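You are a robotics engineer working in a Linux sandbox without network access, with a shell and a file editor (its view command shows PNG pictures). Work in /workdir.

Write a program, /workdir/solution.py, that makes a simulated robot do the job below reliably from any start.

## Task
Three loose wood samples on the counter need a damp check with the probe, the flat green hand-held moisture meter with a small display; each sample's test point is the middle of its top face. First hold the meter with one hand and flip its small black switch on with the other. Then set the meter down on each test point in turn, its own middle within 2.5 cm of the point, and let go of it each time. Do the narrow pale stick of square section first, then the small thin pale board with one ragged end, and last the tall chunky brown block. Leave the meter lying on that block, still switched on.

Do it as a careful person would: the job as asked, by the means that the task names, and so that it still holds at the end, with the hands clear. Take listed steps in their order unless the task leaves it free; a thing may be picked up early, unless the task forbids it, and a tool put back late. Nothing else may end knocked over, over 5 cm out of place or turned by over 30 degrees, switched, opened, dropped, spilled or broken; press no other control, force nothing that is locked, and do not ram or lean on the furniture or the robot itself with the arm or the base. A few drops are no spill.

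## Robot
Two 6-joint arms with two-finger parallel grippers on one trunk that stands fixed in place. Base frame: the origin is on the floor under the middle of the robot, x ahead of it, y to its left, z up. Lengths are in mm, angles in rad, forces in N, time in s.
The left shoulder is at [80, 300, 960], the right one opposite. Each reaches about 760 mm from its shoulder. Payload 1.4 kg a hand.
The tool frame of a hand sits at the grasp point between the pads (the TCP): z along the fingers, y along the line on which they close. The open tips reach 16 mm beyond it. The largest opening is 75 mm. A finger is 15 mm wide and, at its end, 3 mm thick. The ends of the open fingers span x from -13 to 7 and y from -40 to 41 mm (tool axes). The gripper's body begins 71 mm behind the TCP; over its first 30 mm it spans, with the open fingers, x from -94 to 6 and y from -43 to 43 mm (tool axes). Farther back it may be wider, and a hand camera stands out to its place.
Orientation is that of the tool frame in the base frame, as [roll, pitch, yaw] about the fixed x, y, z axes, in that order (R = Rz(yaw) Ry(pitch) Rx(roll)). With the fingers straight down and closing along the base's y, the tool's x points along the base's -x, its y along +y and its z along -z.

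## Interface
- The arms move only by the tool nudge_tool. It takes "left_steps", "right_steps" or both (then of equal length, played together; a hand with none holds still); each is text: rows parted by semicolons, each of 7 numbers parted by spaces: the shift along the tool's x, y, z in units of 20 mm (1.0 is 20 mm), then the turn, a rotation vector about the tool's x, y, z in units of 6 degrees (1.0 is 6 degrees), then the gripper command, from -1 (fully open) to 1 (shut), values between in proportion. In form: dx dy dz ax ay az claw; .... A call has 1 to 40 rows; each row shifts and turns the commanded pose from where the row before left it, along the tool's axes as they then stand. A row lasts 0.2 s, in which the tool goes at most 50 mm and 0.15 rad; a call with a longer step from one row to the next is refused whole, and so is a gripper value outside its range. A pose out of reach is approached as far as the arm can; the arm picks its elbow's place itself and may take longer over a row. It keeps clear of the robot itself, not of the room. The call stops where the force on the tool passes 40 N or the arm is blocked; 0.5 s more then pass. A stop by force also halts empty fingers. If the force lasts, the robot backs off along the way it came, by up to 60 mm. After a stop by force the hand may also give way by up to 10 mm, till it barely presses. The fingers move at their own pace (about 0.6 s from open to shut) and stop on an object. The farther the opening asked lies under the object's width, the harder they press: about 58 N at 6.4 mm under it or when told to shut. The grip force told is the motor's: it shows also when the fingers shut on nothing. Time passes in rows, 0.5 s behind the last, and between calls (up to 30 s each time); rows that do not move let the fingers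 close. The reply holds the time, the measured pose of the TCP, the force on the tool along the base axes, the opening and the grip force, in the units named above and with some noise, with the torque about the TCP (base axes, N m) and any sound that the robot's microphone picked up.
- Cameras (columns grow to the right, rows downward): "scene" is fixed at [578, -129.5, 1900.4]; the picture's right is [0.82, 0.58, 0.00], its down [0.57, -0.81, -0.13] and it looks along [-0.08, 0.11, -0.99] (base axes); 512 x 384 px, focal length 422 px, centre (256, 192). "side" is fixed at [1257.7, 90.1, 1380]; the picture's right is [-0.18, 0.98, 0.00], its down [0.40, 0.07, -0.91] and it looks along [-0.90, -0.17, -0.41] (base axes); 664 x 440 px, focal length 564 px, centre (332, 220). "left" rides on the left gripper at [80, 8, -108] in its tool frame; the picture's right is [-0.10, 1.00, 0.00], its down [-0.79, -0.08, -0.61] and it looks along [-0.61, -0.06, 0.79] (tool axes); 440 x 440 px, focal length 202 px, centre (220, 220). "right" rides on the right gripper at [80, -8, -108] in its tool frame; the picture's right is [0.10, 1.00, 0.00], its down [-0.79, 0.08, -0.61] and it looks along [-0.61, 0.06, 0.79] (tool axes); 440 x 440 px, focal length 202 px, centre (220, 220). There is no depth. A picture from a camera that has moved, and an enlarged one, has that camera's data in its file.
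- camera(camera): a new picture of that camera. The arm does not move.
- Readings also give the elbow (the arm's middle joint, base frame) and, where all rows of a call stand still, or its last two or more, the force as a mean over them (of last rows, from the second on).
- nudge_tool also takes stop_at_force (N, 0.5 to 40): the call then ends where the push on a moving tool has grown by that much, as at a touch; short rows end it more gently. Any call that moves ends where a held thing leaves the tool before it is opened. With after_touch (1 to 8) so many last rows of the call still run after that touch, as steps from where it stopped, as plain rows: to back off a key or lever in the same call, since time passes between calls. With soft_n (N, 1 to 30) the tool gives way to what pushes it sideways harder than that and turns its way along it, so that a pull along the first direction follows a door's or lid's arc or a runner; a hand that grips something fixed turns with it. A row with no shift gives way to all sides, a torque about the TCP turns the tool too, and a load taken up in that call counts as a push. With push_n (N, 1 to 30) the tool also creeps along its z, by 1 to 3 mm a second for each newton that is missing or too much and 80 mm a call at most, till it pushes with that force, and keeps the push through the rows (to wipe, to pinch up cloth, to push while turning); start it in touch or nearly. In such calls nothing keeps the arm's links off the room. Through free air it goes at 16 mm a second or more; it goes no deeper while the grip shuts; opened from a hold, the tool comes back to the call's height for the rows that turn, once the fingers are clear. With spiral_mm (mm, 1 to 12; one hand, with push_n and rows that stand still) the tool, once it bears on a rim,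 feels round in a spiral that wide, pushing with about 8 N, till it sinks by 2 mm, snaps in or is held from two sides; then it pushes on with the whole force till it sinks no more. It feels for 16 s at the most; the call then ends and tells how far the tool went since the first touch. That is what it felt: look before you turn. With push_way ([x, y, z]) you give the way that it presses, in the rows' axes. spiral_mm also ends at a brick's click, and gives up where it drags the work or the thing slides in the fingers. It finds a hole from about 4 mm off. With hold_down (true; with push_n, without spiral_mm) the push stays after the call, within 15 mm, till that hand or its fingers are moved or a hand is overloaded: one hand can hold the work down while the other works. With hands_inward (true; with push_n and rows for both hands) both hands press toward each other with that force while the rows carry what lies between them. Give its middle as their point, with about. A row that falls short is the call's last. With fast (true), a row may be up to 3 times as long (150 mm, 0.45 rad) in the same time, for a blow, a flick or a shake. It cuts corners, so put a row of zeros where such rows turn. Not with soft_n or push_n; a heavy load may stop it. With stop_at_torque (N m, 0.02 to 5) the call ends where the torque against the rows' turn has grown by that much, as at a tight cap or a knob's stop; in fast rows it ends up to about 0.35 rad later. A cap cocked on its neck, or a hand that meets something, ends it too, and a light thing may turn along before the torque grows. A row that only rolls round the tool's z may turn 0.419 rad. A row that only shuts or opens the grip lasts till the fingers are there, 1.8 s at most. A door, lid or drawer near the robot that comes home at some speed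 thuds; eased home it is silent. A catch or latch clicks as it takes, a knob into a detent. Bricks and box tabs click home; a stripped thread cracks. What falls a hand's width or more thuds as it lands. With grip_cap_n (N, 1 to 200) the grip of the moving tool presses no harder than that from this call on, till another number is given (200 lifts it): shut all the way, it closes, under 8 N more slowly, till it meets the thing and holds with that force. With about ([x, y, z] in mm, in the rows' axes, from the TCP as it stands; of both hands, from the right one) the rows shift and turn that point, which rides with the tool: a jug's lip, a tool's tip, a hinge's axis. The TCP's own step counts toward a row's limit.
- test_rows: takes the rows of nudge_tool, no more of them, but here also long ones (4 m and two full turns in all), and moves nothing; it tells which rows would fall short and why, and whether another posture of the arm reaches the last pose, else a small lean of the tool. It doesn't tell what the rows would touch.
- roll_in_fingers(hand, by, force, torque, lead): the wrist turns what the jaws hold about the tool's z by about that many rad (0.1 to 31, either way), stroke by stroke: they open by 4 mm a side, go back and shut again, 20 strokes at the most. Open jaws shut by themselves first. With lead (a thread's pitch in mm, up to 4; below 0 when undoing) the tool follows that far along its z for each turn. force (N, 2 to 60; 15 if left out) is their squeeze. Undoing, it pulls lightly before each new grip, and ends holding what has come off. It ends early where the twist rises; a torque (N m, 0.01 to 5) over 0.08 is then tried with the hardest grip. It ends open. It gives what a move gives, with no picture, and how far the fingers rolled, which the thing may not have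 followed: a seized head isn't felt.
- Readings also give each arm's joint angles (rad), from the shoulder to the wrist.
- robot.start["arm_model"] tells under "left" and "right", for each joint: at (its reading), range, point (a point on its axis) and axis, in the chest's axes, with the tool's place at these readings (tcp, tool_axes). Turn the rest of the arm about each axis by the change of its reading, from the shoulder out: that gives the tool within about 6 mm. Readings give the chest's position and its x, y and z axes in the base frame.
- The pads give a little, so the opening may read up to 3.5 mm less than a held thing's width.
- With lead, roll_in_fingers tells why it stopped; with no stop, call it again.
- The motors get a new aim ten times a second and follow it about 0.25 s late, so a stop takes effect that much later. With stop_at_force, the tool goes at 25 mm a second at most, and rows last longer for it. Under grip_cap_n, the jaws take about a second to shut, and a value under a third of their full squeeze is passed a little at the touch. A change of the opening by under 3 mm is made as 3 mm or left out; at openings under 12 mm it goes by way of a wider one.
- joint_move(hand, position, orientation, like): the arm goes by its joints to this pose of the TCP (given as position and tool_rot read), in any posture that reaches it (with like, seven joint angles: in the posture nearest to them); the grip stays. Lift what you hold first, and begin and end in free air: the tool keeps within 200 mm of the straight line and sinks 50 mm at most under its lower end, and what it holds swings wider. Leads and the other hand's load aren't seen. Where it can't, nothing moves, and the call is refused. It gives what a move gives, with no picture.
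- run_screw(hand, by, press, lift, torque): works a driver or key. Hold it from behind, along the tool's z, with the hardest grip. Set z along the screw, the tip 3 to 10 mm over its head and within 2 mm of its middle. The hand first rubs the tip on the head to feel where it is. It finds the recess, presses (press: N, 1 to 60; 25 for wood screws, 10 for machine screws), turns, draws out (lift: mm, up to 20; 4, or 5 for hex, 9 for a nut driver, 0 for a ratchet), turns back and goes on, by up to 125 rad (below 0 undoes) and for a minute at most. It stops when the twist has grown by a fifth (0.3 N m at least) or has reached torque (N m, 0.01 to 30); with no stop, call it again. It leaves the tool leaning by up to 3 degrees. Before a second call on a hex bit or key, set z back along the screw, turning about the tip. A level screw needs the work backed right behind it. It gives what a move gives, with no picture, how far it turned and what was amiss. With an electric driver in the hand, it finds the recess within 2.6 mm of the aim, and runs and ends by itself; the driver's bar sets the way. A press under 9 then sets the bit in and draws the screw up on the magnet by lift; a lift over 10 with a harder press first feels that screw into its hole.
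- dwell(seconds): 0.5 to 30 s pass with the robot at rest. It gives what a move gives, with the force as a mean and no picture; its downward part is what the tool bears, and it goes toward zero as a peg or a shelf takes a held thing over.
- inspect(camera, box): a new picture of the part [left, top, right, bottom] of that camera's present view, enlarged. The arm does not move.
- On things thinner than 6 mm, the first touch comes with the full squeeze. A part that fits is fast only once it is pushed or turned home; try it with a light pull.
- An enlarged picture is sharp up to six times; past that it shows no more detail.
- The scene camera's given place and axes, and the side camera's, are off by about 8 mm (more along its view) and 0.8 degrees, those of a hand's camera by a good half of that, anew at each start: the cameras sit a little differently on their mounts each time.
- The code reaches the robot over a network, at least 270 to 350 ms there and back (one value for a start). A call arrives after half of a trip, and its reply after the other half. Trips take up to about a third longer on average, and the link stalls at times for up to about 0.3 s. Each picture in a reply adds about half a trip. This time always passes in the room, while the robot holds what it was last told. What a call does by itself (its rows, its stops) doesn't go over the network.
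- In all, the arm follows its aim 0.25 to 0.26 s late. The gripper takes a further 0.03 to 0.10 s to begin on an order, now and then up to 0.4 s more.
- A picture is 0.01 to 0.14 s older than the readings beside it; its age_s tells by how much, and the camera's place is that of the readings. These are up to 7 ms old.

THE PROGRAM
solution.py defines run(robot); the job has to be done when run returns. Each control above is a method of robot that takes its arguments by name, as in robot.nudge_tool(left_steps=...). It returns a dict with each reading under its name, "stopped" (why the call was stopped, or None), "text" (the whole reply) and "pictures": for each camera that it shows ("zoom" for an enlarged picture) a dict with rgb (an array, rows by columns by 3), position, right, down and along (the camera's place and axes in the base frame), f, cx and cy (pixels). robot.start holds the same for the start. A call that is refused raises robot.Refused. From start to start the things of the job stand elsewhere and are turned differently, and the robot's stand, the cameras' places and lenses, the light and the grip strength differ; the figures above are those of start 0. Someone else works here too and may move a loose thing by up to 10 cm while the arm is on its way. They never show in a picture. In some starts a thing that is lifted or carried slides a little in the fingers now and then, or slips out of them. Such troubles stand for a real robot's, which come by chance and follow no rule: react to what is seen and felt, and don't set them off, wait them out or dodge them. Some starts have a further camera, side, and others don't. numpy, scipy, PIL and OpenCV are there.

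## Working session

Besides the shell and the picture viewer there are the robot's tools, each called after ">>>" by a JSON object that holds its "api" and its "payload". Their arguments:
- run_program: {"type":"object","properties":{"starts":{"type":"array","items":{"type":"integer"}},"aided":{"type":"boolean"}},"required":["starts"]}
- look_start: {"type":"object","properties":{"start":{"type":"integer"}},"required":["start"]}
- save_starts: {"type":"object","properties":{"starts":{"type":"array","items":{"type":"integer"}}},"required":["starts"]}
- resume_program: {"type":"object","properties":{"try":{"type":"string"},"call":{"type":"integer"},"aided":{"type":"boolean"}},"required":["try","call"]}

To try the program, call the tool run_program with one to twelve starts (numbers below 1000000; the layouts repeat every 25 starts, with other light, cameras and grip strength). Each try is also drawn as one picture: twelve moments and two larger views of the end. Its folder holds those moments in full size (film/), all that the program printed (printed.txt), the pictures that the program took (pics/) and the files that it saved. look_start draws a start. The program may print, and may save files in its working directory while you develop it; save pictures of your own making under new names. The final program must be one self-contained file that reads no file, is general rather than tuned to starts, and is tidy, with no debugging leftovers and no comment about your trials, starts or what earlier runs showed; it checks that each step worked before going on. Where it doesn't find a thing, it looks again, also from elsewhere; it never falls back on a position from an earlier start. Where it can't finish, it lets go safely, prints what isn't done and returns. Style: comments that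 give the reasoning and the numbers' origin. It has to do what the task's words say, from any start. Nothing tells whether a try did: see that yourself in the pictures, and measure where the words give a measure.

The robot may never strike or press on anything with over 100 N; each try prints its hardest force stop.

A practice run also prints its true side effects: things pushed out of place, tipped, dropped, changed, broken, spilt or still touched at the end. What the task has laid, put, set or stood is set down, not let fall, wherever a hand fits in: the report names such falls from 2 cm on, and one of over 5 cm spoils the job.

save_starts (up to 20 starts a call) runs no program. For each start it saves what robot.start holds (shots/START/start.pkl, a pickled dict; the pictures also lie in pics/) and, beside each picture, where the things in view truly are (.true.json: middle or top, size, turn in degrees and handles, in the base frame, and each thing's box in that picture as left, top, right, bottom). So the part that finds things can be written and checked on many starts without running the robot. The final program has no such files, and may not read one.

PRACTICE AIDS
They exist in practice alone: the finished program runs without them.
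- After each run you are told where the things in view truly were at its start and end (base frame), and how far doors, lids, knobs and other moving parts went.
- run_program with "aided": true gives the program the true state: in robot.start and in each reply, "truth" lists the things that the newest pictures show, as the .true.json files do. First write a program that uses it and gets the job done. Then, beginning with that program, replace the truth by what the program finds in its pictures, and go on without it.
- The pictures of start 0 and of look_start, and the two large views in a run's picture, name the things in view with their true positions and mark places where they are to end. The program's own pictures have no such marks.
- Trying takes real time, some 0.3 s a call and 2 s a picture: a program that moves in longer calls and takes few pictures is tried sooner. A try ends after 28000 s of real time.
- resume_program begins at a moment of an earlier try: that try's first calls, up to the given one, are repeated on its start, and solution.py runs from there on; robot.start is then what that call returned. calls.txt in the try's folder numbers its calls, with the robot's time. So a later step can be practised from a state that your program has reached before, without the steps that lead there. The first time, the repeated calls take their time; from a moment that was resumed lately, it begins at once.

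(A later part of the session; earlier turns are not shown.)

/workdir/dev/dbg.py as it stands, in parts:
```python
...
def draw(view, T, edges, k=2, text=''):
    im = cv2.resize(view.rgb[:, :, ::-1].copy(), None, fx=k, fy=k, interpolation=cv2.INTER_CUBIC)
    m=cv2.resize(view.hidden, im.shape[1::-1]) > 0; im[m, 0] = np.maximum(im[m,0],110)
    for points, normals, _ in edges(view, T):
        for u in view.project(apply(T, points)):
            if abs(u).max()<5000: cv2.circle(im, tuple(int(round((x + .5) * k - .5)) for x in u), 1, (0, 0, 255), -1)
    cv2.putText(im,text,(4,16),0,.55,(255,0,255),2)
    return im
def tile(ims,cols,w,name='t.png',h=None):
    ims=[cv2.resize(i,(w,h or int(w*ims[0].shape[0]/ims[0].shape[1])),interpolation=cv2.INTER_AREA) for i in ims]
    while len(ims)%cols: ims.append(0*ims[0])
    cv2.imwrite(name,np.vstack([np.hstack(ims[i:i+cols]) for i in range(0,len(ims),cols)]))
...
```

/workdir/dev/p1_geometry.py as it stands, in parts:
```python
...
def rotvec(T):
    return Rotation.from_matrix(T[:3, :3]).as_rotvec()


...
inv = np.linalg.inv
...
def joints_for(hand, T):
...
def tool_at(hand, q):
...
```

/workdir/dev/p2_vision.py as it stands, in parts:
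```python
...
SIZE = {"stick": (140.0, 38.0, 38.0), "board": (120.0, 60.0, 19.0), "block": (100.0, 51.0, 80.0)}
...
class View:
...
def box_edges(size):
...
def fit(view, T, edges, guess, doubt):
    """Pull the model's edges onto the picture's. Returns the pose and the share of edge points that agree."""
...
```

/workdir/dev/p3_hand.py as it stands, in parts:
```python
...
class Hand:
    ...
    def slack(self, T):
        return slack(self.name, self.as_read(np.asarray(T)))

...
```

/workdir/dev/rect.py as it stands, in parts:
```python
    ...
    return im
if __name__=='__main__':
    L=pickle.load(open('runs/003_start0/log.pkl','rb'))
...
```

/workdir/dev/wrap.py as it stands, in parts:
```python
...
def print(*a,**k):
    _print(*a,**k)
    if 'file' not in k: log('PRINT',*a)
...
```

```bash
cd /workdir/dev; cat p3_hand.py p4_plan.py
```

```text
# ---------------------------------------------------------------- the hands
class Trouble(Exception):
    """A step did not work out; the job looks at the counter afresh and goes on."""


def finger_points(width, side):
    levels = ((16, -6, 3.5), (0, -20, 5.5), (-20, -33, 8), (-45, -62, 14), (-71, -94, 22))
    return np.array([(x, side * (width / 2 + y), z) for z, back, thick in levels for x in (6, back) for y in (0, thick)])


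def block_points(xs, ys, zs):
    return np.array([(x, y, z) for x in xs for y in ys for z in zs], float)


def body_points(side):
    return np.vstack([block_points((6, -44, -94), (-45, 0, 45), (-71, -101)), block_points((0, -90), (-45, 45), (-170, -240)),
                      block_points((73, 99), (8 * side - 12, 8 * side + 12), (-103, -129)), [(45, 8 * side, -115)]])


class Link:
    def __init__(self, robot):
        self.robot, self.reading = robot, dict(robot.start)
        self.lenses = dict(robot.start["pictures"])

    def call(self, control, **arguments):
        reply = getattr(self.robot, control)(**arguments)
        self.reading.update(reply)
        return reply

    def look(self, camera, T=None, points=None, margin=0):
        if points is None:
            return View(self.call("camera", camera=camera)["pictures"][camera], T)
        whole = View(self.lenses[camera], T)
        size = np.array(whole.rgb.shape[1::-1])
        px = whole.project(points)
        pad = margin * whole.per_mm(pose(np.mean(points, 0)))
        low, high = np.clip(px.min(0) - pad, 0, size), np.clip(px.max(0) + pad, 0, size)
        half = size / 2 * np.clip(((high - low) / size).max(), 1 / 6, 1)
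        middle = np.clip((low + high) / 2, half, size - half)
        box = [int(v) for v in (*middle - half, *middle + half)]
        return View(self.call("inspect", camera=camera, box=box)["pictures"]["zoom"], whole.T)


LAG = np.array([0.003, 0.012, 0.007, 0.006, 0.0045, 0.004])


class Hand:
    def __init__(self, link, name):
        self.link, self.name, self.side = link, name, 1 if name == "left" else -1
        self.aim, self.went, self.claw = self.read(), np.zeros(6), -1.0
        self.skew, self.shift = np.eye(4), np.zeros(3)
        self.mount = inv(self.aim) @ View(link.lenses[name]).T
        self.held = None

    def read(self):
        T = pose(self.link.reading[self.name + "_position"])
        T[:3, :3] = Rotation.from_euler("xyz", self.link.reading[self.name + "_tool_rot"]).as_matrix()
        return T

    @property
    def width(self):
        return self.link.reading[self.name + "_gripper_width"]

    @property
    def tool(self):
        return shifted(self.read() @ self.skew, self.shift)

    def as_read(self, T):
        return shifted(T, -self.shift) @ inv(self.skew)

    def joints(self, T):
        return joints_for(self.name, self.as_read(np.asarray(T)))[0]

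    def slack(self, T):
        return slack(self.name, self.as_read(np.asarray(T)))

    def points(self, width=None):
        width = self.width if width is None else width
        return np.vstack([finger_points(width, 1), finger_points(width, -1), body_points(self.side)])

    def command(self, aims):
        before, lag = self.joints(self.tool), joints_for(self.name, self.aim)[0] - self.joints(self.tool)
        for k in range(0, len(aims), 40):
            part = aims[k:k + 40]
            rows = [inv(a) @ b for a, b in zip([self.aim] + part, part)]
            text = ";".join(" ".join("%.4f" % v for v in (*r[:3, 3] / 20, *rotvec(r) / (6 * DEG), self.claw)) for r in rows)
            reply = self.link.call("nudge_tool", **{self.name + "_steps": text})
            short = any(key.startswith(self.name + " hand out of reach") for key in reply)
            self.aim = self.read() if short or reply["stopped"] else part[-1]
            if reply["stopped"]:
                self.went[:] = 0
                raise Trouble("the %s hand was stopped: %s" % (self.name, reply["stopped"]))
        moved = self.joints(self.tool) - before
        taken_up = (joints_for(self.name, self.aim)[0] - self.joints(self.tool) - lag) / LAG
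        return moved, taken_up

    def follow(self, joint_path):
        now = self.joints(self.tool)
        sag = joints_for(self.name, self.aim)[0] - now - self.went * LAG
        went, aims = self.went, []
        for q, step in zip(joint_path, np.diff(np.vstack([now, joint_path]), axis=0)):
            went = went + np.minimum(np.abs(step) / 0.004, 1) * (np.sign(step) - went)
            aims.append(tool_at(self.name, q + sag + went * LAG))
        moved, taken_up = self.command(aims)
        self.went = np.where(np.abs(moved) > 0.004, went if len(aims) > 2 else np.sign(moved), np.clip(self.went + taken_up, -0.8, 0.8))

    def line(self, start, goal, step):
        change = inv(start) @ goal
        n = int(np.ceil(max(np.linalg.norm(change[:3, 3]) / step, np.linalg.norm(rotvec(change)) / (0.004 * step), 0.5)))
        return [start @ pose(change[:3, 3] * s, rotvec(change) * s) for s in np.arange(1, n + 1) / n]

    def arc(self, start, goal, step):
        a, b = self.joints(start), self.joints(goal)
        n = max(len(self.line(start, goal, step)), int(np.abs(b - a).max() / (0.005 * step)) + 1)
        return [shifted(tool_at(self.name, a + (b - a) * s) @ self.skew, self.shift) for s in np.arange(1, n + 1) / n]

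    def move(self, goal, step=12):
        if self.slack(goal) < 0.5:
            raise Trouble("the %s hand cannot reach that far" % self.name)
        self.follow(self.joints(self.line(self.tool, goal, step)))

    def settle(self, goal, within=1.5, step=12, tries=5):
        for _ in range(tries):
            left = inv(self.tool) @ goal
            if np.linalg.norm(left[:3, 3]) < within and np.linalg.norm(rotvec(left)) < 1 * DEG:
                break
            self.move(goal, step)

    def jaws(self, width):
        self.claw = 1 - 2 * width / 75
        self.command([self.aim] * 2)

    def cover(self, view):
        for part in (finger_points(self.width, 1), finger_points(self.width, -1)):
            view.hide(apply(self.tool, part))

    def look(self, points, margin):
        view = self.link.look(self.name, self.tool @ self.mount, points, margin)
        view.T = self.tool @ self.mount
        return view

    def calibrate(self):
        view = self.look(apply(self.tool, [(0, -40, 16), (0, 40, 16)]), 20)
        view.T = self.mount
        fingers, agree = locate(view, np.eye(4), finger_edges, 14, (6, 6, 6, 0.008, 0.008, 0.008))
        if agree > 0.6:
            self.mount = inv(fingers) @ self.mount
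        return agree > 0.6

    def take_bearing(self, known, seen):
        """A thing that lies at `known` showed at `seen`: put the difference down to the hand."""
        skew = self.skew @ inv(self.tool) @ known @ inv(seen) @ self.tool
        in_hand = inv(self.tool) @ seen
        if np.linalg.norm(rotvec(skew)) < 9 * DEG:
            self.skew = pose(turn=rotvec(skew))
        self.shift = self.shift + (known - self.tool @ in_hand)[:3, 3]
        return self.tool @ in_hand


# ---------------------------------------------------------------- what stands on the counter
METER_POINTS = block_points((-72, -36, 0, 36, 72), (-26, 0, 26), (0,))
METER_HULL = np.vstack([SHELL, meter_ring(-1, 7), meter_ring(3, 0), block_points((-50, -33), (-5, 5), (36,)),
                        block_points((73,), (-10, 10), (8, 16))])
MIDDLE_X = -4.0
CLUTTER_Z = COUNTER_Z + 40
MAP_SHAPE = (300, 560)


def box_gap(points, T, size):
    local = apply(inv(T), points.reshape(-1, 3)) + (0, 0, size[2] / 2)
    return np.linalg.norm(np.maximum(np.abs(local) - np.array(size) / 2, 0), axis=1).reshape(points.shape[:-1])


def at_level(view, T, z):
    """Slide a pose along the camera's line of sight to the height at which the thing must lie."""
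    return flat(*view.on_plane(view.project(T[:3, 3]), z), yaw_of(T))


class Counter:
    def __init__(self, link):
        self.link = link
        self.samples, self.meter, self.under = {}, None, None

    def zoom(self, T, radius):
        return self.link.look("scene", None, [T[:3, 3]], radius)

    def fit_sample(self, name, guess, meter=None):
        view = self.zoom(guess, 105)
        if meter is not None:
            view.hide(apply(meter, METER_HULL * 1.04))
        T, agree = locate(view, guess, box_edges(SIZE[name]), 10, (8, 8, 12, 0.01, 0.01, 0.06))
        return at_level(view, T, guess[2, 3]) if agree > 0.5 else None

    def find_sample(self, name, whole):
        known = self.samples.get(name)
        T = None if known is None else self.fit_sample(name, known, self.meter)
        if T is None and name == self.under:
            return True
        if T is None:
            fits = (self.fit_sample(name, guess) for _, guess in box_candidates(whole, name))
            T = next((T for T in fits if T is not None), None)
        if T is not None:
            self.samples[name] = T
        return T is not None

    def find_meter(self, whole):
        middle = greenest(whole)
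        view = self.zoom(middle, 105)
        T, agree = max((locate(view, middle @ flat(0, 0, 0, turn) @ pose((7, 0, 0)), meter_edges, 12, (10, 10, 40, 0.05, 0.05, 0.1))
                        for turn in (0, np.pi)), key=lambda found: found[1])
        if agree < 0.5:
            raise Trouble("the meter does not lie face up in plain sight")
        self.meter_view, self.meter_seen = view, T
        top = T @ pose((0, 0, 22))
        self.meter, self.under = shifted(at_level(view, top, COUNTER_Z + 22), (0, 0, -22)), None
        for name, sample_pose in self.samples.items():
            there = shifted(at_level(view, top, sample_pose[2, 3] + 22), (0, 0, -22))
            if box_gap(apply(there, [(MIDDLE_X, 0, 0)]), sample_pose, SIZE[name])[0] < 3:
                self.meter, self.under = there, name

    def map_free_room(self, whole):
        light, red, yellow = cv2.split(against_counter(whole))
        wood = ((np.abs(red) < 0.09) & (yellow > -0.1) & (light > -0.6)).astype(np.uint8)
        white = (light > 0) & (wood == 0) & (np.abs(red) < 0.2)
        paint = white & (cv2.morphologyEx(white.astype(np.uint8), cv2.MORPH_OPEN, np.ones((15, 15))) == 0)
        whole.hide(apply(self.meter, METER_HULL * 1.1))
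        for name, T in self.samples.items():
            whole.hide(apply(T, box_corners(SIZE[name], 10)))
        top = np.zeros(MAP_SHAPE[::-1], np.uint8)
        bare, self.frame = from_above(whole, wood, COUNTER_Z, 0, MAP_SHAPE)
        cv2.fillConvexPoly(top, cv2.convexHull(largest_patch(bare)), 1)
        things = from_above(whole, ((wood == 0) & ~paint & (whole.hidden == 0)).astype(np.uint8), COUNTER_Z + 10, 0, MAP_SHAPE)[0]
        things = cv2.morphologyEx(things & cv2.erode(top, np.ones((15, 15))), cv2.MORPH_OPEN, np.ones((4, 4)))
        self.from_edge = CELL * cv2.distanceTransform(top, cv2.DIST_L2, 5)
        self.from_clutter = CELL * np.minimum(cv2.distanceTransform(1 - things, cv2.DIST_L2, 5), 200)

    def survey(self):
        whole = self.link.look("scene")
        self.find_meter(whole)
        for name in SIZE:
            if not self.find_sample(name, whole):
                raise Trouble("the %s is not in sight" % name)
        self.map_free_room(whole)

    def lookup(self, chart, points):
        cells = np.round((points[..., :2] - self.frame[:2, 3]) / CELL).astype(int)
        return chart[np.clip(cells[..., 1], 0, chart.shape[0] - 1), np.clip(cells[..., 0], 0, chart.shape[1] - 1)]

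    def gaps(self, points, but=None):
        gap = np.hypot(self.lookup(self.from_clutter, points), np.maximum(points[..., 2] - CLUTTER_Z, 0)) + 3
        for name, T in self.samples.items():
            if name != but:
                gap = np.minimum(gap, box_gap(points, T, SIZE[name]))
        return gap.min(-1)

    def room(self, points):
        return np.minimum(self.gaps(points), points[..., 2].min(-1) - COUNTER_Z)


def greenest(view):
    """Middle and long axis of the greenest patch within reach."""
    green, frame = from_above(view, np.maximum(view.green, 0), COUNTER_Z + 45, 0, MAP_SHAPE)
    _, peak, _, (column, row) = cv2.minMaxLoc(cv2.GaussianBlur(green, (0, 0), 20 / CELL))
    near = cv2.circle(np.zeros(green.shape, np.uint8), (column, row), int(110 / CELL), 1, -1)
    patch = largest_patch(near & (green > 0.6 * peak))
    if peak < 0.04 or patch is None:
        raise Trouble("the meter is not in sight")
    (column, row), sides, angle = cv2.minAreaRect(patch)
    return frame @ flat(CELL * column, CELL * row, -22, (angle + 90 * (sides[0] < sides[1])) * DEG)


def largest_patch(mask):
    mask = cv2.morphologyEx(mask.astype(np.uint8), cv2.MORPH_OPEN, np.ones((3, 3)))
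    count, labels, stats, _ = cv2.connectedComponentsWithStats(mask)
    return cv2.findNonZero((labels == 1 + stats[1:, 4].argmax()).astype(np.uint8)) if count > 1 else None


# ---------------------------------------------------------------- planning
def grip_pose(x, tilt):
    return pose((x, 0, 3 + 16 * np.cos(tilt) + 5.7 * np.sin(tilt))) @ tilted(tilt)


GRIP_X, GRIP_TILT = (a.ravel() for a in np.meshgrid([20, 5, -10, -25, -42], np.arange(10, 66, 5) * DEG))
GRIPS = np.array([grip_pose(x, tilt) for x, tilt in zip(GRIP_X, GRIP_TILT)])
GRIP_COST = 3 * (np.minimum(GRIP_X + 5, 0) / 40) ** 2 + 0.3 * (GRIP_TILT - 25 * DEG) ** 2
HOVER = 35.0
STOPOVER = 2.0
HOPELESS = 1000.0


def pinch(room, plenty, least):
    """Cost of a margin: nothing where there is plenty, 4 at the least that will do, rising steeply below."""
    return 4 * (np.maximum(plenty - room, 0) / (plenty - least)) ** 3


FLIP_COST = np.where(GRIP_X > -15, pinch(47 + 0.42 * np.minimum(GRIP_X, 12) - 0.92 * GRIP_TILT / DEG, 28, 12), np.inf)


def handling_cost(counter, hand, rests, support, grips):
    """Cost of standing the meter at each of `rests`, or lifting it from there, with each of `grips`."""
    tools = rests[:, None] @ grips
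    reach = np.minimum(hand.slack(tools), hand.slack(shifted(tools, (0, 0, HOVER))))
    cost = np.full(reach.shape, np.inf)
    ok = reach > 3
    points = hand.points(75)
    tips = points[:, 2] > -30
    cost[ok] = (pinch(reach[ok], 35, 6) + pinch(counter.gaps(apply(tools[ok], points[tips]), support), 25, 3)
                + pinch(counter.room(apply(tools[ok], points[~tips])), 32, 10))
    return cost


def rests_on(counter, name):
    top = counter.samples[name]
    rests = np.array([flat(*top[:3, 3], yaw) @ pose((-MIDDLE_X, 0, 0)) for yaw in np.arange(-90, 91, 6) * DEG])
    return rests, pinch(counter.gaps(apply(rests, METER_POINTS), name), 25, 6)


def free_spots(counter):
    spots = np.array([flat(x, y, COUNTER_Z, yaw * DEG) for x in range(390, 660, 22) for y in range(-330, 391, 24)
                      for yaw in range(-60, 61, 20)])
    cost = pinch(counter.gaps(apply(spots, METER_POINTS)), 40, 16) + pinch(counter.lookup(counter.from_edge, spots[:, :3, 3]), 95, 52)
    return spots[cost < 6], cost[cost < 6]


class Route:
    """Costs of doing the remaining steps, with stops on the bare counter to change the grip or the hand."""

    def __init__(self, counter, hands, steps):
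        self.counter, self.step = counter, steps[0]
        self.spots, spot_cost = free_spots(counter)
        at_spots = {h: handling_cost(counter, h, self.spots, None, GRIPS) for h in hands}
        self.to_go = {h: np.zeros(len(GRIPS)) for h in hands}

        def onward(lift):
            return np.min([(lift[h] + GRIP_COST + self.to_go[h]).min(1, initial=HOPELESS) for h in hands], 0)

        for step in reversed(steps):
            if step in SIZE:
                self.rests, cost = rests_on(counter, step)
                at_rests = {h: handling_cost(counter, h, self.rests, step, GRIPS) for h in hands}
                self.from_rest = cost + (onward(at_rests) if step != steps[-1] else 0)
                direct = {h: (at_rests[h] + self.from_rest[:, None]).min(0) for h in hands}
            else:
                direct = {h: FLIP_COST + self.to_go[h] for h in hands}
            self.direct = self.to_go = direct
            for _ in range(3):
                self.from_spot = STOPOVER + spot_cost + onward(at_spots)
                self.to_go = {h: np.minimum(direct[h], (at_spots[h] + self.from_spot[:, None]).min(0, initial=np.inf))
                              for h in hands}

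    def pick(self, hand):
        lift = handling_cost(self.counter, hand, self.counter.meter[None], self.counter.under, GRIPS)[0]
        cost = lift + GRIP_COST + np.minimum(self.to_go[hand], HOPELESS)
        return cost.min(), cost.argmin()

    def destination(self, hand, direct=True):
        """Where the meter that this hand holds goes next: its pose there and the sample under it."""
        options = [(self.spots, self.from_spot, None)]
        if direct and self.step in SIZE:
            options.append((self.rests, self.from_rest, self.step))
        best = np.inf, None, None
        for rests, onward, support in options:
            costs = handling_cost(self.counter, hand, rests, support, inv(hand.held)[None])[:, 0] + onward
            for cost, T in zip(costs, rests):
                best = min(best, (cost + effort(hand.tool @ hand.held, T), T, support), key=lambda option: option[0])
        if best[1] is None:
            raise Trouble("there is no place within reach to set the meter down")
        return best[1:]


def effort(a, b):
    return np.linalg.norm((a - b)[:2, 3]) / 1000 + 0.2 * (yaw_of(inv(a) @ b)) ** 2


def poke(holder, x, y, z):
    """Pose of the other hand, in the meter's frame, with the leading corner of its shut fingers at x, y, z."""
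    s = holder.side
    from_rear = np.clip(20 - 0.42 * inv(holder.held)[0, 3], 12, 26) * DEG
    return (pose((x, s * y, z), (-s * 103 * DEG, 0, 0)) @ pose(turn=(0, from_rear, 0)) @ pose((-5.7, 0, -16)))


STAND_OFF = (-78, -75, 62)


def flip_station(counter, holder, other):
    stations = np.array([flat(x, y, z, -holder.side * yaw * DEG) for x in range(400, 661, 20) for y in range(-200, 201, 25)
                         for z in (945, 970, 1000, 1025) for yaw in range(0, 61, 12)])
    cost = pinch(counter.lookup(counter.from_edge, stations[:, :3, 3]), 100, 45) + (stations[:, 2, 3] - 945) / 80
    cost += 0.2 * pinch(counter.gaps(apply(stations, METER_POINTS) * (1, 1, 0) + (0, 0, COUNTER_Z)), 20, 0)
    cost += pinch(counter.room(apply(stations, METER_POINTS)), 40, 22)
    for hand, T in ((holder, inv(holder.held)), (other, poke(holder, -30, 6, 31)), (other, poke(holder, *STAND_OFF))):
        cost += pinch(hand.slack(stations @ T), 35, 10) + pinch(counter.room(apply(stations @ T, hand.points(54 * (hand is holder)))), 45, 22)
    cost += [effort(holder.tool @ holder.held, T) for T in stations]
    return stations[cost.argmin()]
```

```bash
cd /workdir/dev; cat p5_job.py wrap.py dbg.py lib.py
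```

```text
# ---------------------------------------------------------------- the job
STEPS = ("switch", "stick", "board", "block")
LOOSE = (12, 12, 12, 0.06, 0.06, 0.06)


class Job:
    def __init__(self, robot):
        self.link = Link(robot)
        self.hands = [Hand(self.link, name) for name in HANDS]
        self.counter = Counter(self.link)
        self.steps = list(STEPS)
        self.placed = set()

    # ------------------------------------------------------------ moving about
    def room(self, hand, path):
        path = np.array(path)
        points = hand.points()
        if hand.held is not None:
            points = np.vstack([points, apply(hand.held, METER_POINTS)])
        points = apply(path, points)
        room = self.counter.room(points)
        if hand.held is None and self.counter.meter is not None:
            room = np.minimum(room, box_gap(points, self.counter.meter @ pose((0, 0, 34)), (146, 54, 34)).min(-1))
        return room

    def raised(self, hand, T, level):
        T = shifted(T, (0, 0, max(level - T[2, 3], 0)))
        inward = (BASE[hand.name] - T[:3, 3]) * (1, 1, 0)
        options = [shifted(T, inward * share) for share in np.arange(0, 0.3, 0.005)]
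        return next((T for T in options if hand.slack(T) > 8), T)

    def travel(self, hand, goal):
        start, best = hand.tool, (np.inf, None)
        for level in (0, 980, 1005, 1030, 1055, 1080, 1110):
            stops = [start] + [self.raised(hand, T, level) for T in (start, goal) if T[2, 3] < level] + [goal]
            path = [T for a, b in zip(stops, stops[1:]) for T in hand.arc(a, b, 16)]
            room = self.room(hand, [start] + path)
            places = np.array([start] + path)[:, :3, 3]
            from_ends = [room[k] + 0.2 * np.linalg.norm(places - places[k], axis=1) - 3 for k in (0, -1)]
            lack = (np.minimum(28, np.minimum(*from_ends)) - room).max()
            if lack < best[0] - 1:
                best = lack, path
            if lack <= 0:
                break
        hand.follow(hand.joints(best[1]))

    def park(self, hand):
        goal = pose((290, hand.side * 360, 1100), (0, 0, hand.side * 0.2)) @ tilted(55 * DEG)
        if np.linalg.norm((hand.tool - goal)[:3, 3]) > 60:
            if self.counter.samples:
                self.travel(hand, goal)
            else:
                hand.follow(hand.joints(hand.arc(hand.tool, goal, 20)))

    def wake(self, hand):
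        hand.move(shifted(hand.tool, (0, 0, 100)), 20)
        x = hand.tool[0, 3] + 10
        for y, tilt in ((310, 20), (250, 10), (340, 30)):
            hand.follow(hand.joints(hand.arc(hand.tool, pose((x, hand.side * y, 1040)) @ tilted(tilt * DEG), 20)))
            if hand.calibrate():
                break
        self.park(hand)

    # ------------------------------------------------------------ looking with the hands
    def sight_meter(self, hand, meter, span, holder=None):
        view = hand.look(apply(meter, SHELL), 12 + span)
        hand.cover(view)
        if holder:
            holder.cover(view)
        seen, agree = locate(view, meter, meter_edges, span, LOOSE)
        if agree < 0.5:
            raise Trouble("the meter is not where it was")
        self.last_view, self.last_seen = view, seen
        meter = hand.take_bearing(meter, seen)
        for other in self.hands:
            if other not in self.placed:
                other.shift = hand.shift.copy()
        self.placed.add(hand)
        return meter

    def check_hold(self, hand):
        if not 38 < hand.width < 60:
            raise Trouble("the meter is not in the hand")
        meter = hand.tool @ hand.held
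        view = hand.look(apply(meter, SHELL), 15)
        hand.cover(view)
        seen, agree = locate(view, meter, meter_edges, 0, LOOSE)
        if agree < 0.6:
            swings = [hand.tool @ pose(turn=(0, a * DEG, 0)) @ hand.held for a in (0, -12, 12, -25, 25)]
            seen, agree = max((locate(view, T, meter_edges, 15, LOOSE) for T in swings), key=lambda found: found[1])
        if agree < 0.45:
            raise Trouble("the meter has turned in the hand")
        hand.held = inv(hand.tool) @ seen

    def sample_view(self, hand, tool, view):
        view.T, view.hidden = tool @ hand.mount, np.zeros_like(view.hidden)
        for part in (finger_points(hand.width, 1), finger_points(hand.width, -1), apply(hand.held, METER_HULL * 1.03)):
            view.hide(apply(tool, part))
        return view

    def sight_sample(self, hand, name, rest):
        top, edges = self.counter.samples[name], box_edges(SIZE[name])
        view = View(self.link.lenses[hand.name])
        options = []
        for offset in block_points((-20, 20, 55), (-105, -70, 0, 70, 105), (45, 80)):
            tool = rest @ pose(offset) @ inv(hand.held)
            if hand.slack(tool) > 6 and self.room(hand, [tool])[0] > 24:
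                self.sample_view(hand, tool, view)
                shown = sum(np.sqrt(view.free(view.project(apply(top, points))).mean()) for points, _, _ in edges(view, top) if len(points))
                edge = self.counter.lookup(self.counter.from_edge, (tool @ hand.held)[:3, 3])
                options.append((shown - np.linalg.norm(offset) / 70 - np.linalg.norm((tool - hand.tool)[:3, 3]) / 200 - pinch(edge, 70, 25), tool))
        if not options:
            return False
        self.travel(hand, max(options, key=lambda option: option[0])[1])
        self.check_hold(hand)
        view = self.sample_view(hand, hand.tool, hand.look(apply(top, box_corners(SIZE[name])), 25))
        seen, agree = locate(view, top, edges, 30, (8, 8, 10, 0.03, 0.03, 0.03))
        if agree > 0.5:
            hand.take_bearing(top, seen)
        return agree > 0.5

    # ------------------------------------------------------------ the steps
    def pick(self, hand, grip):
        meter = self.counter.meter
        above = [self.raised(hand, meter @ pose((-20, 0, 0)) @ GRIPS[grip], meter[2, 3] + z) for z in (85, 105, 125, 145)]
        self.travel(hand, next((T for T in above if self.room(hand, [T])[0] > 35), above[-1]))
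        meter = self.sight_meter(hand, meter, 45)
        route = Route(self.counter, self.hands, self.steps)
        cost, grip = route.pick(hand)
        if cost == np.inf:
            raise Trouble("the meter is out of the %s hand's reach" % hand.name)
        self.travel(hand, meter @ pose((0, 0, HOVER)) @ GRIPS[grip])
        for height in (HOVER, 14, 0):
            hand.settle(meter @ pose((0, 0, height)) @ GRIPS[grip], 2.5 if height else 1.5, 6, 3)
            meter = self.sight_meter(hand, meter, 8)
        hand.settle(meter @ GRIPS[grip], 1.5, 6, 2)
        miss = np.abs((inv(meter) @ hand.tool - GRIPS[grip])[:3, 3])
        if np.any(miss > (10, 7, 6)):
            raise Trouble("the fingers did not get down beside the meter")
        hand.jaws(0)
        hand.held = inv(hand.tool) @ meter
        self.check_hold(hand)
        self.counter.meter = self.counter.under = None
        hand.move(self.raised(hand, hand.tool, hand.tool[2, 3] + HOVER + 5), 6)
        self.check_hold(hand)
        return self.steps[0] == "switch" and route.direct[hand][grip] <= route.to_go[hand][grip]

    def flip(self, holder, other):
        self.travel(holder, flip_station(self.counter, holder, other) @ inv(holder.held))
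        self.check_hold(holder)
        meter = holder.tool @ holder.held
        other.jaws(0)
        self.travel(other, meter @ poke(holder, *STAND_OFF))
        meter = self.sight_meter(other, meter, 35, holder)
        for place in ((-63, -28, 42), (-59, 6, 35), (-57, 6, 31.5)):
            other.settle(meter @ poke(holder, *place), 1.5, 6)
            meter = self.sight_meter(other, meter, 6, holder)
        for x in range(-54, -28, 3):
            other.move(meter @ poke(holder, x, 6, 31.5), 3)
            self.link.look(other.name, other.tool @ other.mount, apply(meter, [(-60, 0, 24), (-25, 0, 34)]), 12)
            self.link.look(holder.name, holder.tool @ holder.mount, apply(meter, [(-45, -15, 24), (-45, 15, 34)]), 10)
        other.move(meter @ poke(holder, -58, 0, 36), 6)
        other.move(meter @ poke(holder, -63, -28, 42), 6)
        self.sight_meter(other, holder.tool @ holder.held, 10, holder)
        other.move(meter @ poke(holder, *STAND_OFF), 10)
        self.park(other)
        other.jaws(75)
        self.check_hold(holder)
        self.steps.pop(0)

    def touch_down(self, hand, rest):
        hand.settle(rest @ pose((0, 0, 12)) @ inv(hand.held), 1.5, 6)
        start, asked = hand.tool[2, 3], 0.0
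        goal = rest @ inv(hand.held)
        hand.move(shifted(goal, (0, 0, 8)), 4)
        start = hand.tool[2, 3]
        while asked - (start - hand.tool[2, 3]) < 6:
            if hand.tool[2, 3] < goal[2, 3] - 16:
                raise Trouble("there is nothing under the meter")
            hand.command([shifted(hand.aim, (0, 0, -1.5)), shifted(hand.aim, (0, 0, -3))])
            asked += 3
        hand.command([shifted(hand.aim, (0, 0, 6))])

    def set_down(self, hand, rest, support):
        self.travel(hand, rest @ pose((0, 0, HOVER)) @ inv(hand.held))
        self.check_hold(hand)
        self.touch_down(hand, rest)
        self.release(hand)

    def release(self, hand):
        self.counter.meter, hand.held = hand.tool @ hand.held, None
        hand.jaws(75)
        hand.move(self.raised(hand, hand.tool, hand.tool[2, 3] + HOVER + 10), 6)

    def deliver(self, hand):
        rest, support = Route(self.counter, self.hands, self.steps).destination(hand)
        if support and not self.sight_sample(hand, support, rest):
            print("sample not sighted")
        self.set_down(hand, rest, support)

    def transfer(self):
        route = Route(self.counter, self.hands, self.steps)
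        hand = min(self.hands, key=lambda h: route.pick(h)[0])
        if self.pick(hand, route.pick(hand)[1]):
            self.flip(hand, next(h for h in self.hands if h is not hand))
        self.deliver(hand)
        self.park(hand)

    def withdraw(self):
        for hand in self.hands:
            if hand.held is not None:
                raise RuntimeError("still holding")
            hand.jaws(75)
            hand.move(self.raised(hand, hand.tool, 1040), 8)
            self.park(hand)

    def work(self):
        for hand in self.hands:
            self.wake(hand)
        for _ in range(14):
            try:
                self.counter.survey()
                if self.counter.under == self.steps[0]:
                    off = np.linalg.norm((self.counter.meter @ pose((MIDDLE_X, 0, 0)) - self.counter.samples[self.steps[0]])[:2, 3])
                    if off < 16:
                        self.steps.pop(0)
                if not self.steps:
                    return
                self.transfer()
            except Trouble as trouble:
                print("trouble:", trouble)
                self.withdraw()


def run(robot):
    Job(robot).work()


# ================================================================ development wrapper (not in the final file)
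import traceback, os
LOG=open('log.txt','w'); PICS=[]; TR={}; NOW=[0]
def log(*a): print(f'{NOW[0]:6.1f}',*a,file=LOG,flush=True)
_print=print
_call=Link.call
def call(self,control,**k):
    r=_call(self,control,**k); NOW[0]=r.get('time_s',NOW[0])
    for t in r.get('truth') or []: TR[t['name']]=t
    snd={a:b for a,b in r.items() if 'sound' in a or 'heard' in a or 'reach' in a}
    if snd or r.get('stopped'): log('   !!',snd,r.get('stopped'))
    return r
Link.call=call
_cmd=Hand.command
def command(self,aims):
    try: return _cmd(self,aims)
    finally:
        if VERBOSE: log('     ',self.name[0],len(aims),'at',self.tool[:3,3].round(1),'lag',(self.aim-self.read())[:3,3].round(1),'F',self.link.reading[self.name+'_ft_force'],'w',self.width)
Hand.command=command
_look=Link.look
def look(self,camera,T=None,points=None,margin=0):
    v=_look(self,camera,T,points,margin); v.n=len(PICS); v.cam=camera
    PICS.append(dict(cam=camera,jpg=cv2.imencode('.png',v.rgb)[1],f=v.f,centre=v.centre,T=v.T.copy(),truth=dict(TR),t=NOW[0],fits=[]))
    if 'meter switch' in TR and VERBOSE: log('      pic',v.n,camera,'switch',TR['meter switch'].get('now'))
    return v
Link.look=look
_locate=locate
def locate(view,guess,edges,span,doubt):
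    T,a=_locate(view,guess,edges,span,doubt); kind={meter_edges:'meter',finger_edges:'tips'}.get(edges,'box')
    if kind=='box': kind=[n for n in SIZE for c in edges.__closure__ if c.cell_contents is SIZE[n]][0]
    PICS[view.n]['fits'].append(dict(kind=kind,guess=guess,T=T,agree=a,span=span,doubt=doubt,viewT=view.T.copy(),hidden=cv2.imencode('.png',view.hidden)[1]))
    log(f'   fit {view.n} {view.cam} {kind} {a:.2f}',six(inv(guess)@T))
    return T,a
def traced(cls,name,after=None):
    f=getattr(cls,name)
    def g(self,*a,**k):
        log(name,*[x.name if isinstance(x,Hand) else (six(x) if isinstance(x,np.ndarray) else x) for x in a])
        r=f(self,*a,**k)
        if after: after(self,*a)
        return r
    setattr(cls,name,g)
def rel():
    tr=list(TR.values()); M=true_pose(tr,'meter')
    if M is None: return ''
    n=min((n for n in SIZE if true_pose(tr,n) is not None),key=lambda n:np.linalg.norm((true_pose(tr,n)-M)[:2,3])); d=(inv(M)@true_pose(tr,n))[:3,3]
    return f"{n} at {d.round(0)} tilt {TR['moisture meter']['tilt']} sw {TR.get('meter switch',{}).get('now')}"
def surveyed(c):
    tr=list(TR.values())
    if tr: log('  err',*[f'{n} {(T-true_pose(tr,n))[:3,3].round(0)}' for n,T in {**c.samples,'meter':c.meter}.items() if true_pose(tr,n) is not None])
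    log('  under',c.under,'|',rel())
    if c.under: SUM.append(c.under+' '+(rel() or str((inv(c.meter)@c.samples[c.under])[:2,3].round(0))))
SUM=[]
traced(Counter,'survey',surveyed)
traced(Job,'pick',lambda j,h,g: log('  held',six(inv(h.held)),'skew',six(h.skew)[3:],'shift',h.shift.round(1),'w',h.width))
traced(Job,'flip'); traced(Job,'set_down'); traced(Job,'withdraw'); traced(Job,'sight_sample')
traced(Job,'touch_down',lambda j,h,rest: log('  down',six(inv(rest)@h.tool@h.held)))
def print(*a,**k):
    _print(*a,**k)
    if 'file' not in k: log('PRINT',*a)
_run=run
def run(robot):
    try: _run(robot)
    except Exception: log(traceback.format_exc()); _print(traceback.format_exc()[-400:])
    finally: pickle.dump(PICS,open('pics.pkl','wb')); _print('; '.join(SUM))
import pickle, glob, time
def draw(view, T, edges, k=2, text=''):
    im = cv2.resize(view.rgb[:, :, ::-1].copy(), None, fx=k, fy=k, interpolation=cv2.INTER_CUBIC)
    m=cv2.resize(view.hidden, im.shape[1::-1]) > 0; im[m, 0] = np.maximum(im[m,0],110)
    for points, normals, _ in edges(view, T):
        for u in view.project(apply(T, points)):
            if abs(u).max()<5000: cv2.circle(im, tuple(int(round((x + .5) * k - .5)) for x in u), 1, (0, 0, 255), -1)
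    cv2.putText(im,text,(4,16),0,.55,(255,0,255),2)
    return im
def tile(ims,cols,w,name='t.png',h=None):
    ims=[cv2.resize(i,(w,h or int(w*ims[0].shape[0]/ims[0].shape[1])),interpolation=cv2.INTER_AREA) for i in ims]
    while len(ims)%cols: ims.append(0*ims[0])
    cv2.imwrite(name,np.vstack([np.hstack(ims[i:i+cols]) for i in range(0,len(ims),cols)]))
TRUE={'stick':'pale offcut','board':'rough trim block','block':'oak block','meter':'moisture meter'}
def true_pose(tr,name):
    t=[t for t in tr if t['name']==TRUE[name]]
    if not t: return None
    t=t[0]
    if name=='meter': return flat(*t['centre'][:2], t['centre'][2] - 12, (t['yaw'] + 90) * DEG)
    return flat(*t['centre'][:2],t['foot_top_z'][1],t['yaw']*DEG)
def six(D): return np.r_[D[:3,3],rotvec(D)/DEG].round(1)
np.set_printoptions(suppress=True,linewidth=200,precision=2)
import glob as _g, os as _o
_d=_o.path.dirname(_o.path.abspath(__file__))
for _f in sorted(_g.glob(_d+'/p[0-9]_*.py'))+[_d+'/dbg.py']: exec(compile(open(_f).read(),_f,'exec'))
```

```bash
cd /workdir/dev; cat > v.py <<'EOF'
import sys
from lib import *
def load(run): return pickle.load(open(glob.glob(f'/workdir/runs/{run}*/pics.pkl')[0],'rb'))
def view_of(p,fit=None):
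    rgb=cv2.imdecode(p['jpg'],1)
    v=View(dict(rgb=rgb,f=p['f'],cx=p['centre'][0]+.5,cy=p['centre'][1]+.5),p['T'] if fit is None else fit['viewT'])
    if fit is not None: v.hidden=cv2.imdecode(fit['hidden'],0)
    return v
def edges_of(kind): return {'meter':meter_edges,'tips':finger_edges}.get(kind) or box_edges(SIZE[kind])
def show(run,ids,cols=4,w=400,fits=True,name='t.png'):
    P=load(run); ims=[]
    for i in ids:
        p=P[i]; sw=p['truth'].get('meter switch',{}).get('now','')
        if p['fits'] and fits:
            f=max(p['fits'],key=lambda f:f['agree']); ims.append(draw(view_of(p,f),f['T'],edges_of(f['kind']),1,f"{i} {p['cam']} {f['kind']} {f['agree']:.2f} {sw}"))
        else: ims.append(draw(view_of(p),np.eye(4),lambda v,T:[],1,f"{i} {p['cam']} {sw}"))
    tile(ims,cols,w,name,w)
if __name__=='__main__':
    ids=[]
    for a in sys.argv[2].split(','):
        if '-' in a: ids+=list(range(int(a.split('-')[0]),int(a.split('-')[1])+1))
        else: ids.append(int(a))
    show(sys.argv[1],ids,int(sys.argv[3]) if len(sys.argv)>3 else 4,int(sys.argv[4]) if len(sys.argv)>4 else 400,len(sys.argv)<=5)
EOF
python3 v.py 007 14-21,26,27,34,35 4 400; sed -n '/flip/,/sight_sample/p' ../runs/007_start6/log.txt | head -90
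```

```text
  39.3 flip left right
  41.8       l 4 at [503.8 193.4 968.4] lag [-0.5  1.7  9.2] F [6.3, -1.6, 0.1] w 52.6
  41.8       pic 13 left switch -0.0
  41.8    fit 13 left meter 0.74 [ 0.  -0.   0.1 -0.4 -0.2  0. ]
  44.0       r 2 at [ 291.  -356.7 1104.7] lag [ 1.5 -0.6 -2.3] F [1.3, 0.5, 3.3] w 0.0
  52.4       r 38 at [ 377.6  129.  1001.1] lag [ 0.3 -0.4 -4.6] F [0.5, -0.1, 2.1] w 0.0
  52.4       pic 14 right switch -0.0
  52.4    fit 14 right meter 0.77 [ 1.2  3.4 18.   1.3 -3.7  1. ]
  55.6       r 9 at [403.2 170.4 990.3] lag [2.8 2.3 0.9] F [-1.8, -4.1, 0.5] w 0.0
  56.7       r 1 at [403.  172.3 988.1] lag [1.6 2.3 0. ] F [-2.1, -2.9, 1.4] w 0.0
  57.7       r 1 at [403.1 172.4 988.8] lag [ 1.8 -0.  14.6] F [-0.7, -2.2, -2.6] w 0.0
  57.7       pic 15 right switch -0.0
  57.7    fit 15 right meter 0.69 [-3.4  3.8  1.8  0.5 -0.5 -1.6]
  60.4       r 7 at [414.7 203.3 987.9] lag [ 1.1  2.1 -3.9] F [-4.2, -8.4, 1.2] w 0.0
  61.4       r 1 at [414.3 204.8 982.6] lag [ 0.7  1.7 -3.5] F [-2.4, -5.4, 1.4] w 0.0
  61.4       pic 16 right switch -0.0
  61.4    fit 16 right meter 0.80 [-0.6  2.1  0.5  0.5  0.   0.4]
  62.9       r 1 at [415.8 204.1 980.2] lag [ 2.1 -0.5 -4.9] F [-1.1, 0.3, 1.5] w 0.0
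  62.9       pic 17 right switch -0.0
  62.9    fit 17 right meter 0.76 [ 2.4 -1.1 -0.   0.4  0.   0.5]
  64.6       r 2 at [418.8 203.6 980. ] lag [ 1.7 -1.3 -6.7] F [-0.3, -0.4, 2.4] w 0.0
  64.6       pic 18 right switch -0.0
  64.6       pic 19 left switch -0.0
  66.7       r 2 at [420.8 202.9 978.9] lag [ 3.  -0.7 -4.9] F [-1.8, -1.6, 1.5] w 0.0
  66.7       pic 20 right switch -0.0
  66.7       pic 21 left switch -0.0
  68.8       r 2 at [423.5 203.1 975.9] lag [ 4.5 -1.3 -1.7] F [-3.6, -4.0, 0.5] w 0.0
  68.8       pic 22 right switch 0.0
  68.8       pic 23 left switch 0.0
  71.0       r 2 at [425.4 202.7 976.5] lag [ 6.7 -3.5 11.1] F [-2.8, -1.7, -2.1] w 0.0
  71.0       pic 24 right switch 0.0
  71.0       pic 25 left switch 0.0
  73.4       r 3 at [426.5 202.4 976.2] lag [10.9 -4.9 12.8] F [-2.4, -2.1, -1.5] w 0.0
  73.4       pic 26 right switch 0.1
  73.4       pic 27 left switch 0.1
  75.7       r 3 at [429.8 201.1 976.2] lag [14.7 -5.4 11.5] F [-5.7, -4.6, -0.5] w 0.0
  75.7       pic 28 right switch 0.1
  75.7       pic 29 left switch 0.2
  78.1       r 3 at [433.3 200.6 976.4] lag [18.5 -7.1 13.7] F [-4.1, -2.7, 0.9] w 0.0
  78.1       pic 30 right switch 0.2
  78.1       pic 31 left switch 0.3
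  80.7       r 3 at [437.8 201.  976.3] lag [20.  -9.4 16.3] F [-8.9, -6.0, -0.1] w 0.0
  80.7       pic 32 right switch 0.4
  80.7       pic 33 left switch 0.4
  83.0       r 3 at [439.8 200.3 977.7] lag [ 21.  -11.5  26.6] F [-3.6, -0.5, -2.8] w 0.0
  83.0       pic 34 right switch 0.7
  83.0       pic 35 left switch 0.7
  85.8       r 5 at [429.5 190.3 998. ] lag [ 1.4 -3.5 11.2] F [2.8, 4.5, -2.5] w 0.0
  87.9       r 6 at [404.6 170.8 995.8] lag [-1.4 -1.1  5.4] F [2.0, 2.8, -1.4] w 0.0
  87.9       pic 36 right switch 0.7
  87.9    fit 36 right meter 0.74 [ 0.7 -4.6  0.4 -1.   0.2 -0.2]
  90.4       r 6 at [ 379.9  128.4 1010.3] lag [-0.8 -2.6  1.8] F [1.4, 3.2, -2.2] w 0.0
  99.0       r 39 at [ 289.3 -360.1 1100.9] lag [-2.3 -0.7  3.3] F [0.5, 1.6, -3.0] w 0.0
 100.6       r 2 at [ 287.9 -359.9 1101.9] lag [-0.9 -0.9  2.3] F [-0.1, -0.1, -3.1] w 74.8
 100.6       pic 37 left switch 0.5
 100.6    fit 37 left meter 0.74 [ 0.  -0.  -0.  -0.  -0.1  0.1]
 100.6 sight_sample left stick [487.6 379.3 938.    0.    0.  -12. ]
```

View /workdir/dev/t.png

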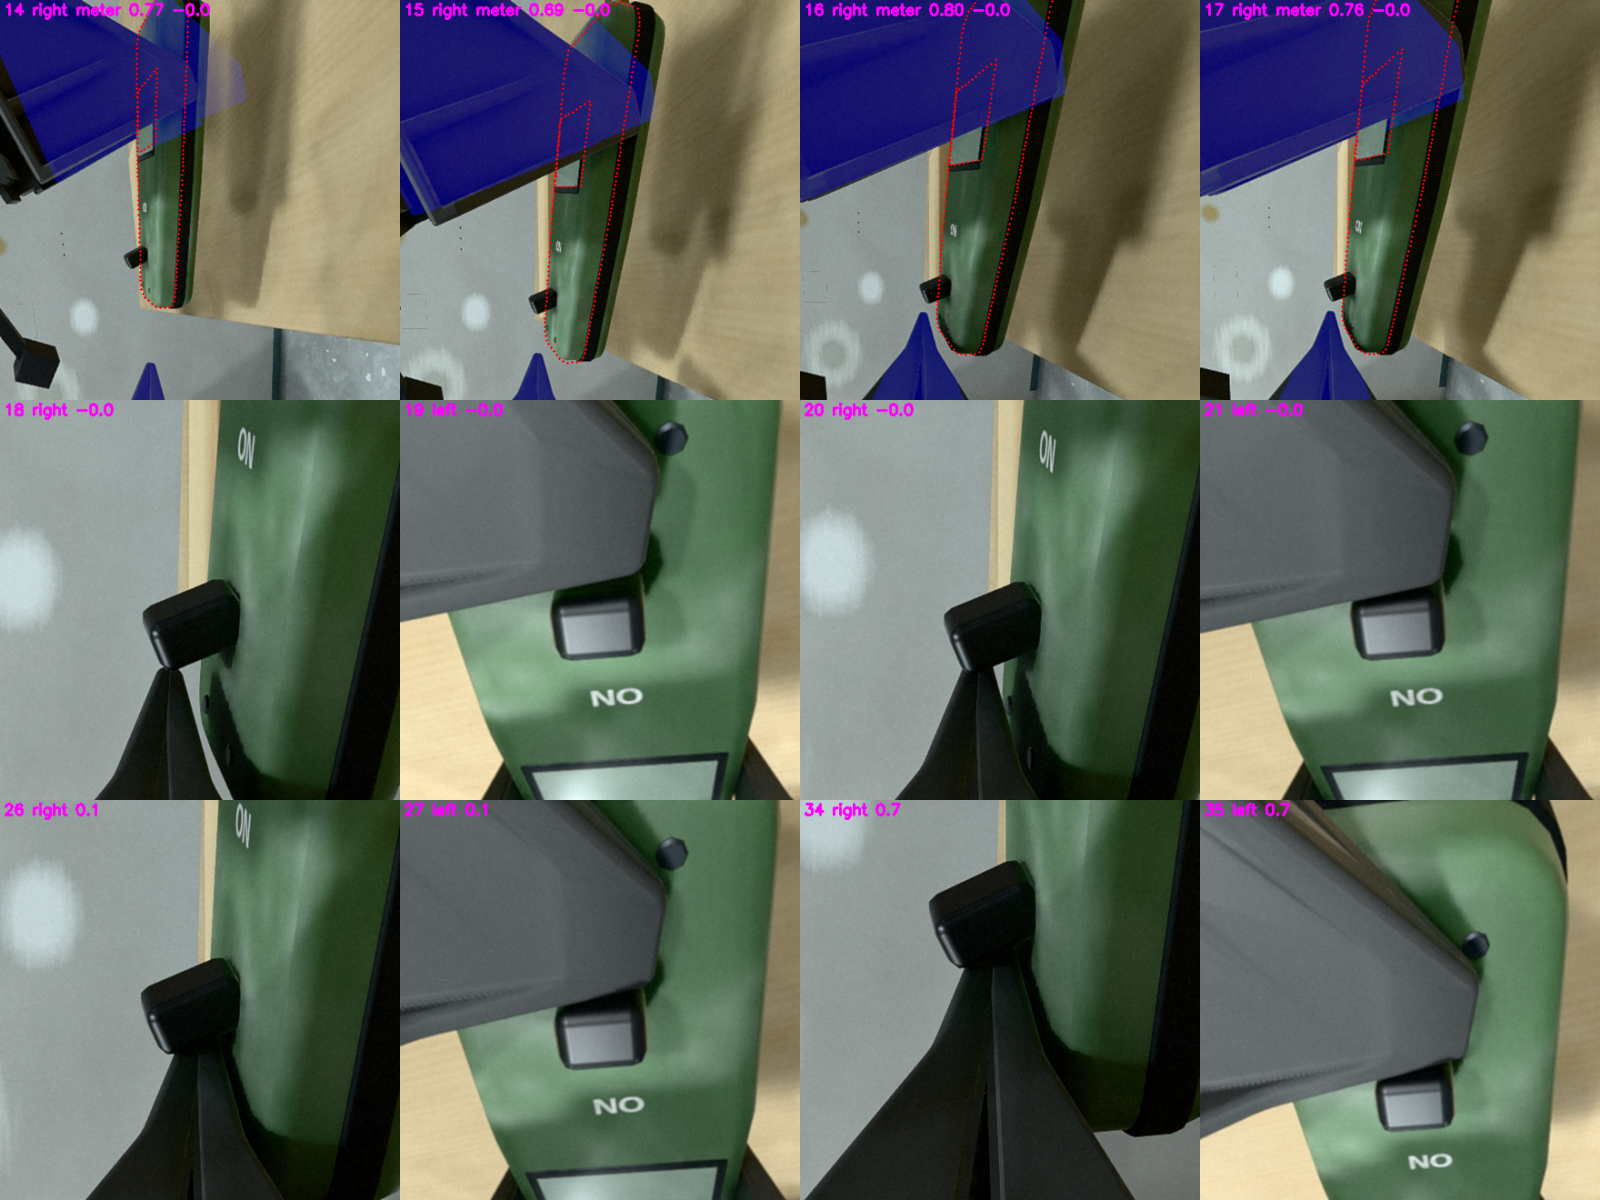

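```bash
cd /workdir/dev; python3 - <<'EOF'
from lib import *
M=pickle.load(open('/workdir/runs/006_start1/moves.pkl','rb'))
print(len(M)); m=M[3]
print(type(m)); 
print({k:(v if not isinstance(v,np.ndarray) else v.shape) for k,v in m.items()} if isinstance(m,dict) else [ (type(x), getattr(x,'shape',None)) if not isinstance(x,(str,dict)) else x for x in m])
EOF
ls /workdir/runs/007_start6 /workdir/runs/005_start2; sed -n 30,36p /workdir/runs/007_start6/calls.txt | cut -c1-400
```

```text
30
<class 'dict'>
{'hand': 'right', 'aim0': (4, 4), 'path': [array([[  -1.  ,    0.  ,    0.07,  399.42],
       [   0.  ,    1.  ,    0.  , -303.65],
       [  -0.07,    0.  ,   -1.  ,  994.53],
       [   0.  ,    0.  ,    0.  ,    1.  ]]), array([[  -0.99,    0.  ,    0.14,  401.87],
       [   0.  ,    1.  ,    0.  , -305.22],
       [  -0.14,    0.  ,   -0.99, 1005.29],
       [   0.  ,    0.  ,    0.  ,    1.  ]]), array([[  -0.98,    0.  ,    0.21,  403.91],
       [   0.  ,    1.  ,    0.  , -306.8 ],
       [  -0.21,    0.  ,   -0.98, 1016.47],
       [   0.  ,    0.  ,    0.  ,    1.  ]]), array([[  -0.96,    0.  ,    0.28,  405.5 ],
       [   0.  ,    1.  ,    0.  , -308.4 ],
       [  -0.28,    0.  ,   -0.96, 1028.05],
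       [   0.  ,    0.  ,    0.  ,    1.  ]]), array([[  -0.94,   -0.  ,    0.34,  406.6 ],
       [   0.  ,    1.  ,    0.  , -310.  ],
       [  -0.34,    0.  ,   -0.94, 1040.  ],
       [   0.  ,    0.  ,    0.  ,    1.  ]])], 'tool0': (4, 4), 'tool': (4, 4), 'q': [-0.024, 0.168, 0.0, 1.403, 1.23, 1.566, -0.023], 'F': (3,), 'w': 75.0, 't': 3.8, 'stop': None}
/workdir/runs/005_start2:
calls.txt
d_04_far.png
d_05_near.png
d_06_at.png
d_08_shut.png
d_09_lifted.png
d_10_offered.png
d_13_flipfar.png
d_14_flipnear.png
d_15_flipat.png
d_31_after.png
film
film.png
log.pkl
pics
printed.txt
solution.py

/workdir/runs/007_start6:
calls.txt
film
film.png
log.txt
pics
pics.pkl
printed.txt
solution.py
30 41.8 s nudge_tool
31 42.2 s inspect
32 44.0 s nudge_tool
33 52.4 s nudge_tool
34 52.7 s inspect
35 55.6 s nudge_tool
36 56.7 s nudge_tool
```

```bash
cd /workdir/dev; cat > t_k.py <<'EOF'
from lib import *
def jac(hand,q):
    T=tool_at(hand,q); J=np.zeros((6,6))
    for i in range(6):
        d=np.zeros(6); d[i]=1e-5; U=tool_at(hand,q+d)
        J[:3,i]=(U-T)[:3,3]/1e-5/1000; J[3:,i]=rotvec(U@inv(T))/1e-5
    return J
allA=[];allb=[]
for f in sorted(glob.glob('/workdir/runs/006_start*/moves.pkl')):
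    M=pickle.load(open(f,'rb')); A=[];b=[]
    for m in M:
        if not len(m['path']): continue
        h=m['hand']; q=joints_for(h,m['tool'])[0]; qa=joints_for(h,m['path'][-1])[0]
        if slack(h,m['path'][-1])<3: continue
        Ji=np.linalg.inv(jac(h,q)).T[:3]
        A.append(Ji*(qa-q)); b.append(m['F'])
    A=np.vstack(A); b=np.concatenate(b); allA.append(A); allb.append(b)
    K,res,_,_=np.linalg.lstsq(A,b,rcond=None); print(f[-22:-10],K.round(0),np.std(A@K-b).round(2),b.std().round(2))
A=np.vstack(allA); b=np.concatenate(allb); K=np.linalg.lstsq(A,b,rcond=None)[0]; print(K,np.std(A@K-b))
EOF
python3 t_k.py
```

```text
s/006_start1 [-21. -34. -11.  19.   6. -51.] 3.38 3.91
/006_start10 [-16. -47. -31.  -9.  25. -53.] 1.6 2.59
/006_start11 [ 28. -85.  25. -45. -47. -34.] 3.73 4.96
/006_start12 [-43. -45. -40.  13.  37. -25.] 1.57 2.48
/006_start13 [ 21. -36. -11.   7. -27. -19.] 3.09 4.19
s/006_start3 [-31. -48. -28.   3.  12. -20.] 2.4 3.5
s/006_start4 [ -6. -33. -10.  -9.  31. -85.] 2.25 3.9
s/006_start5 [ -1. -38. -54.  14.   7. -35.] 1.89 2.84
s/006_start6 [ -1. -39. -13. -18.  -2. -54.] 2.47 2.84
s/006_start7 [  7. -29. -36.  -3. -20. -17.] 1.71 2.71
s/006_start8 [  6. -76.   8. -25.  10. -22.] 2.38 4.19
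s/006_start9 [-59. -57. -33.  17.  19. -40.] 1.93 2.85
[-13.16 -47.73  -7.55  -7.9    7.8  -29.63] 2.6939540090713323
```

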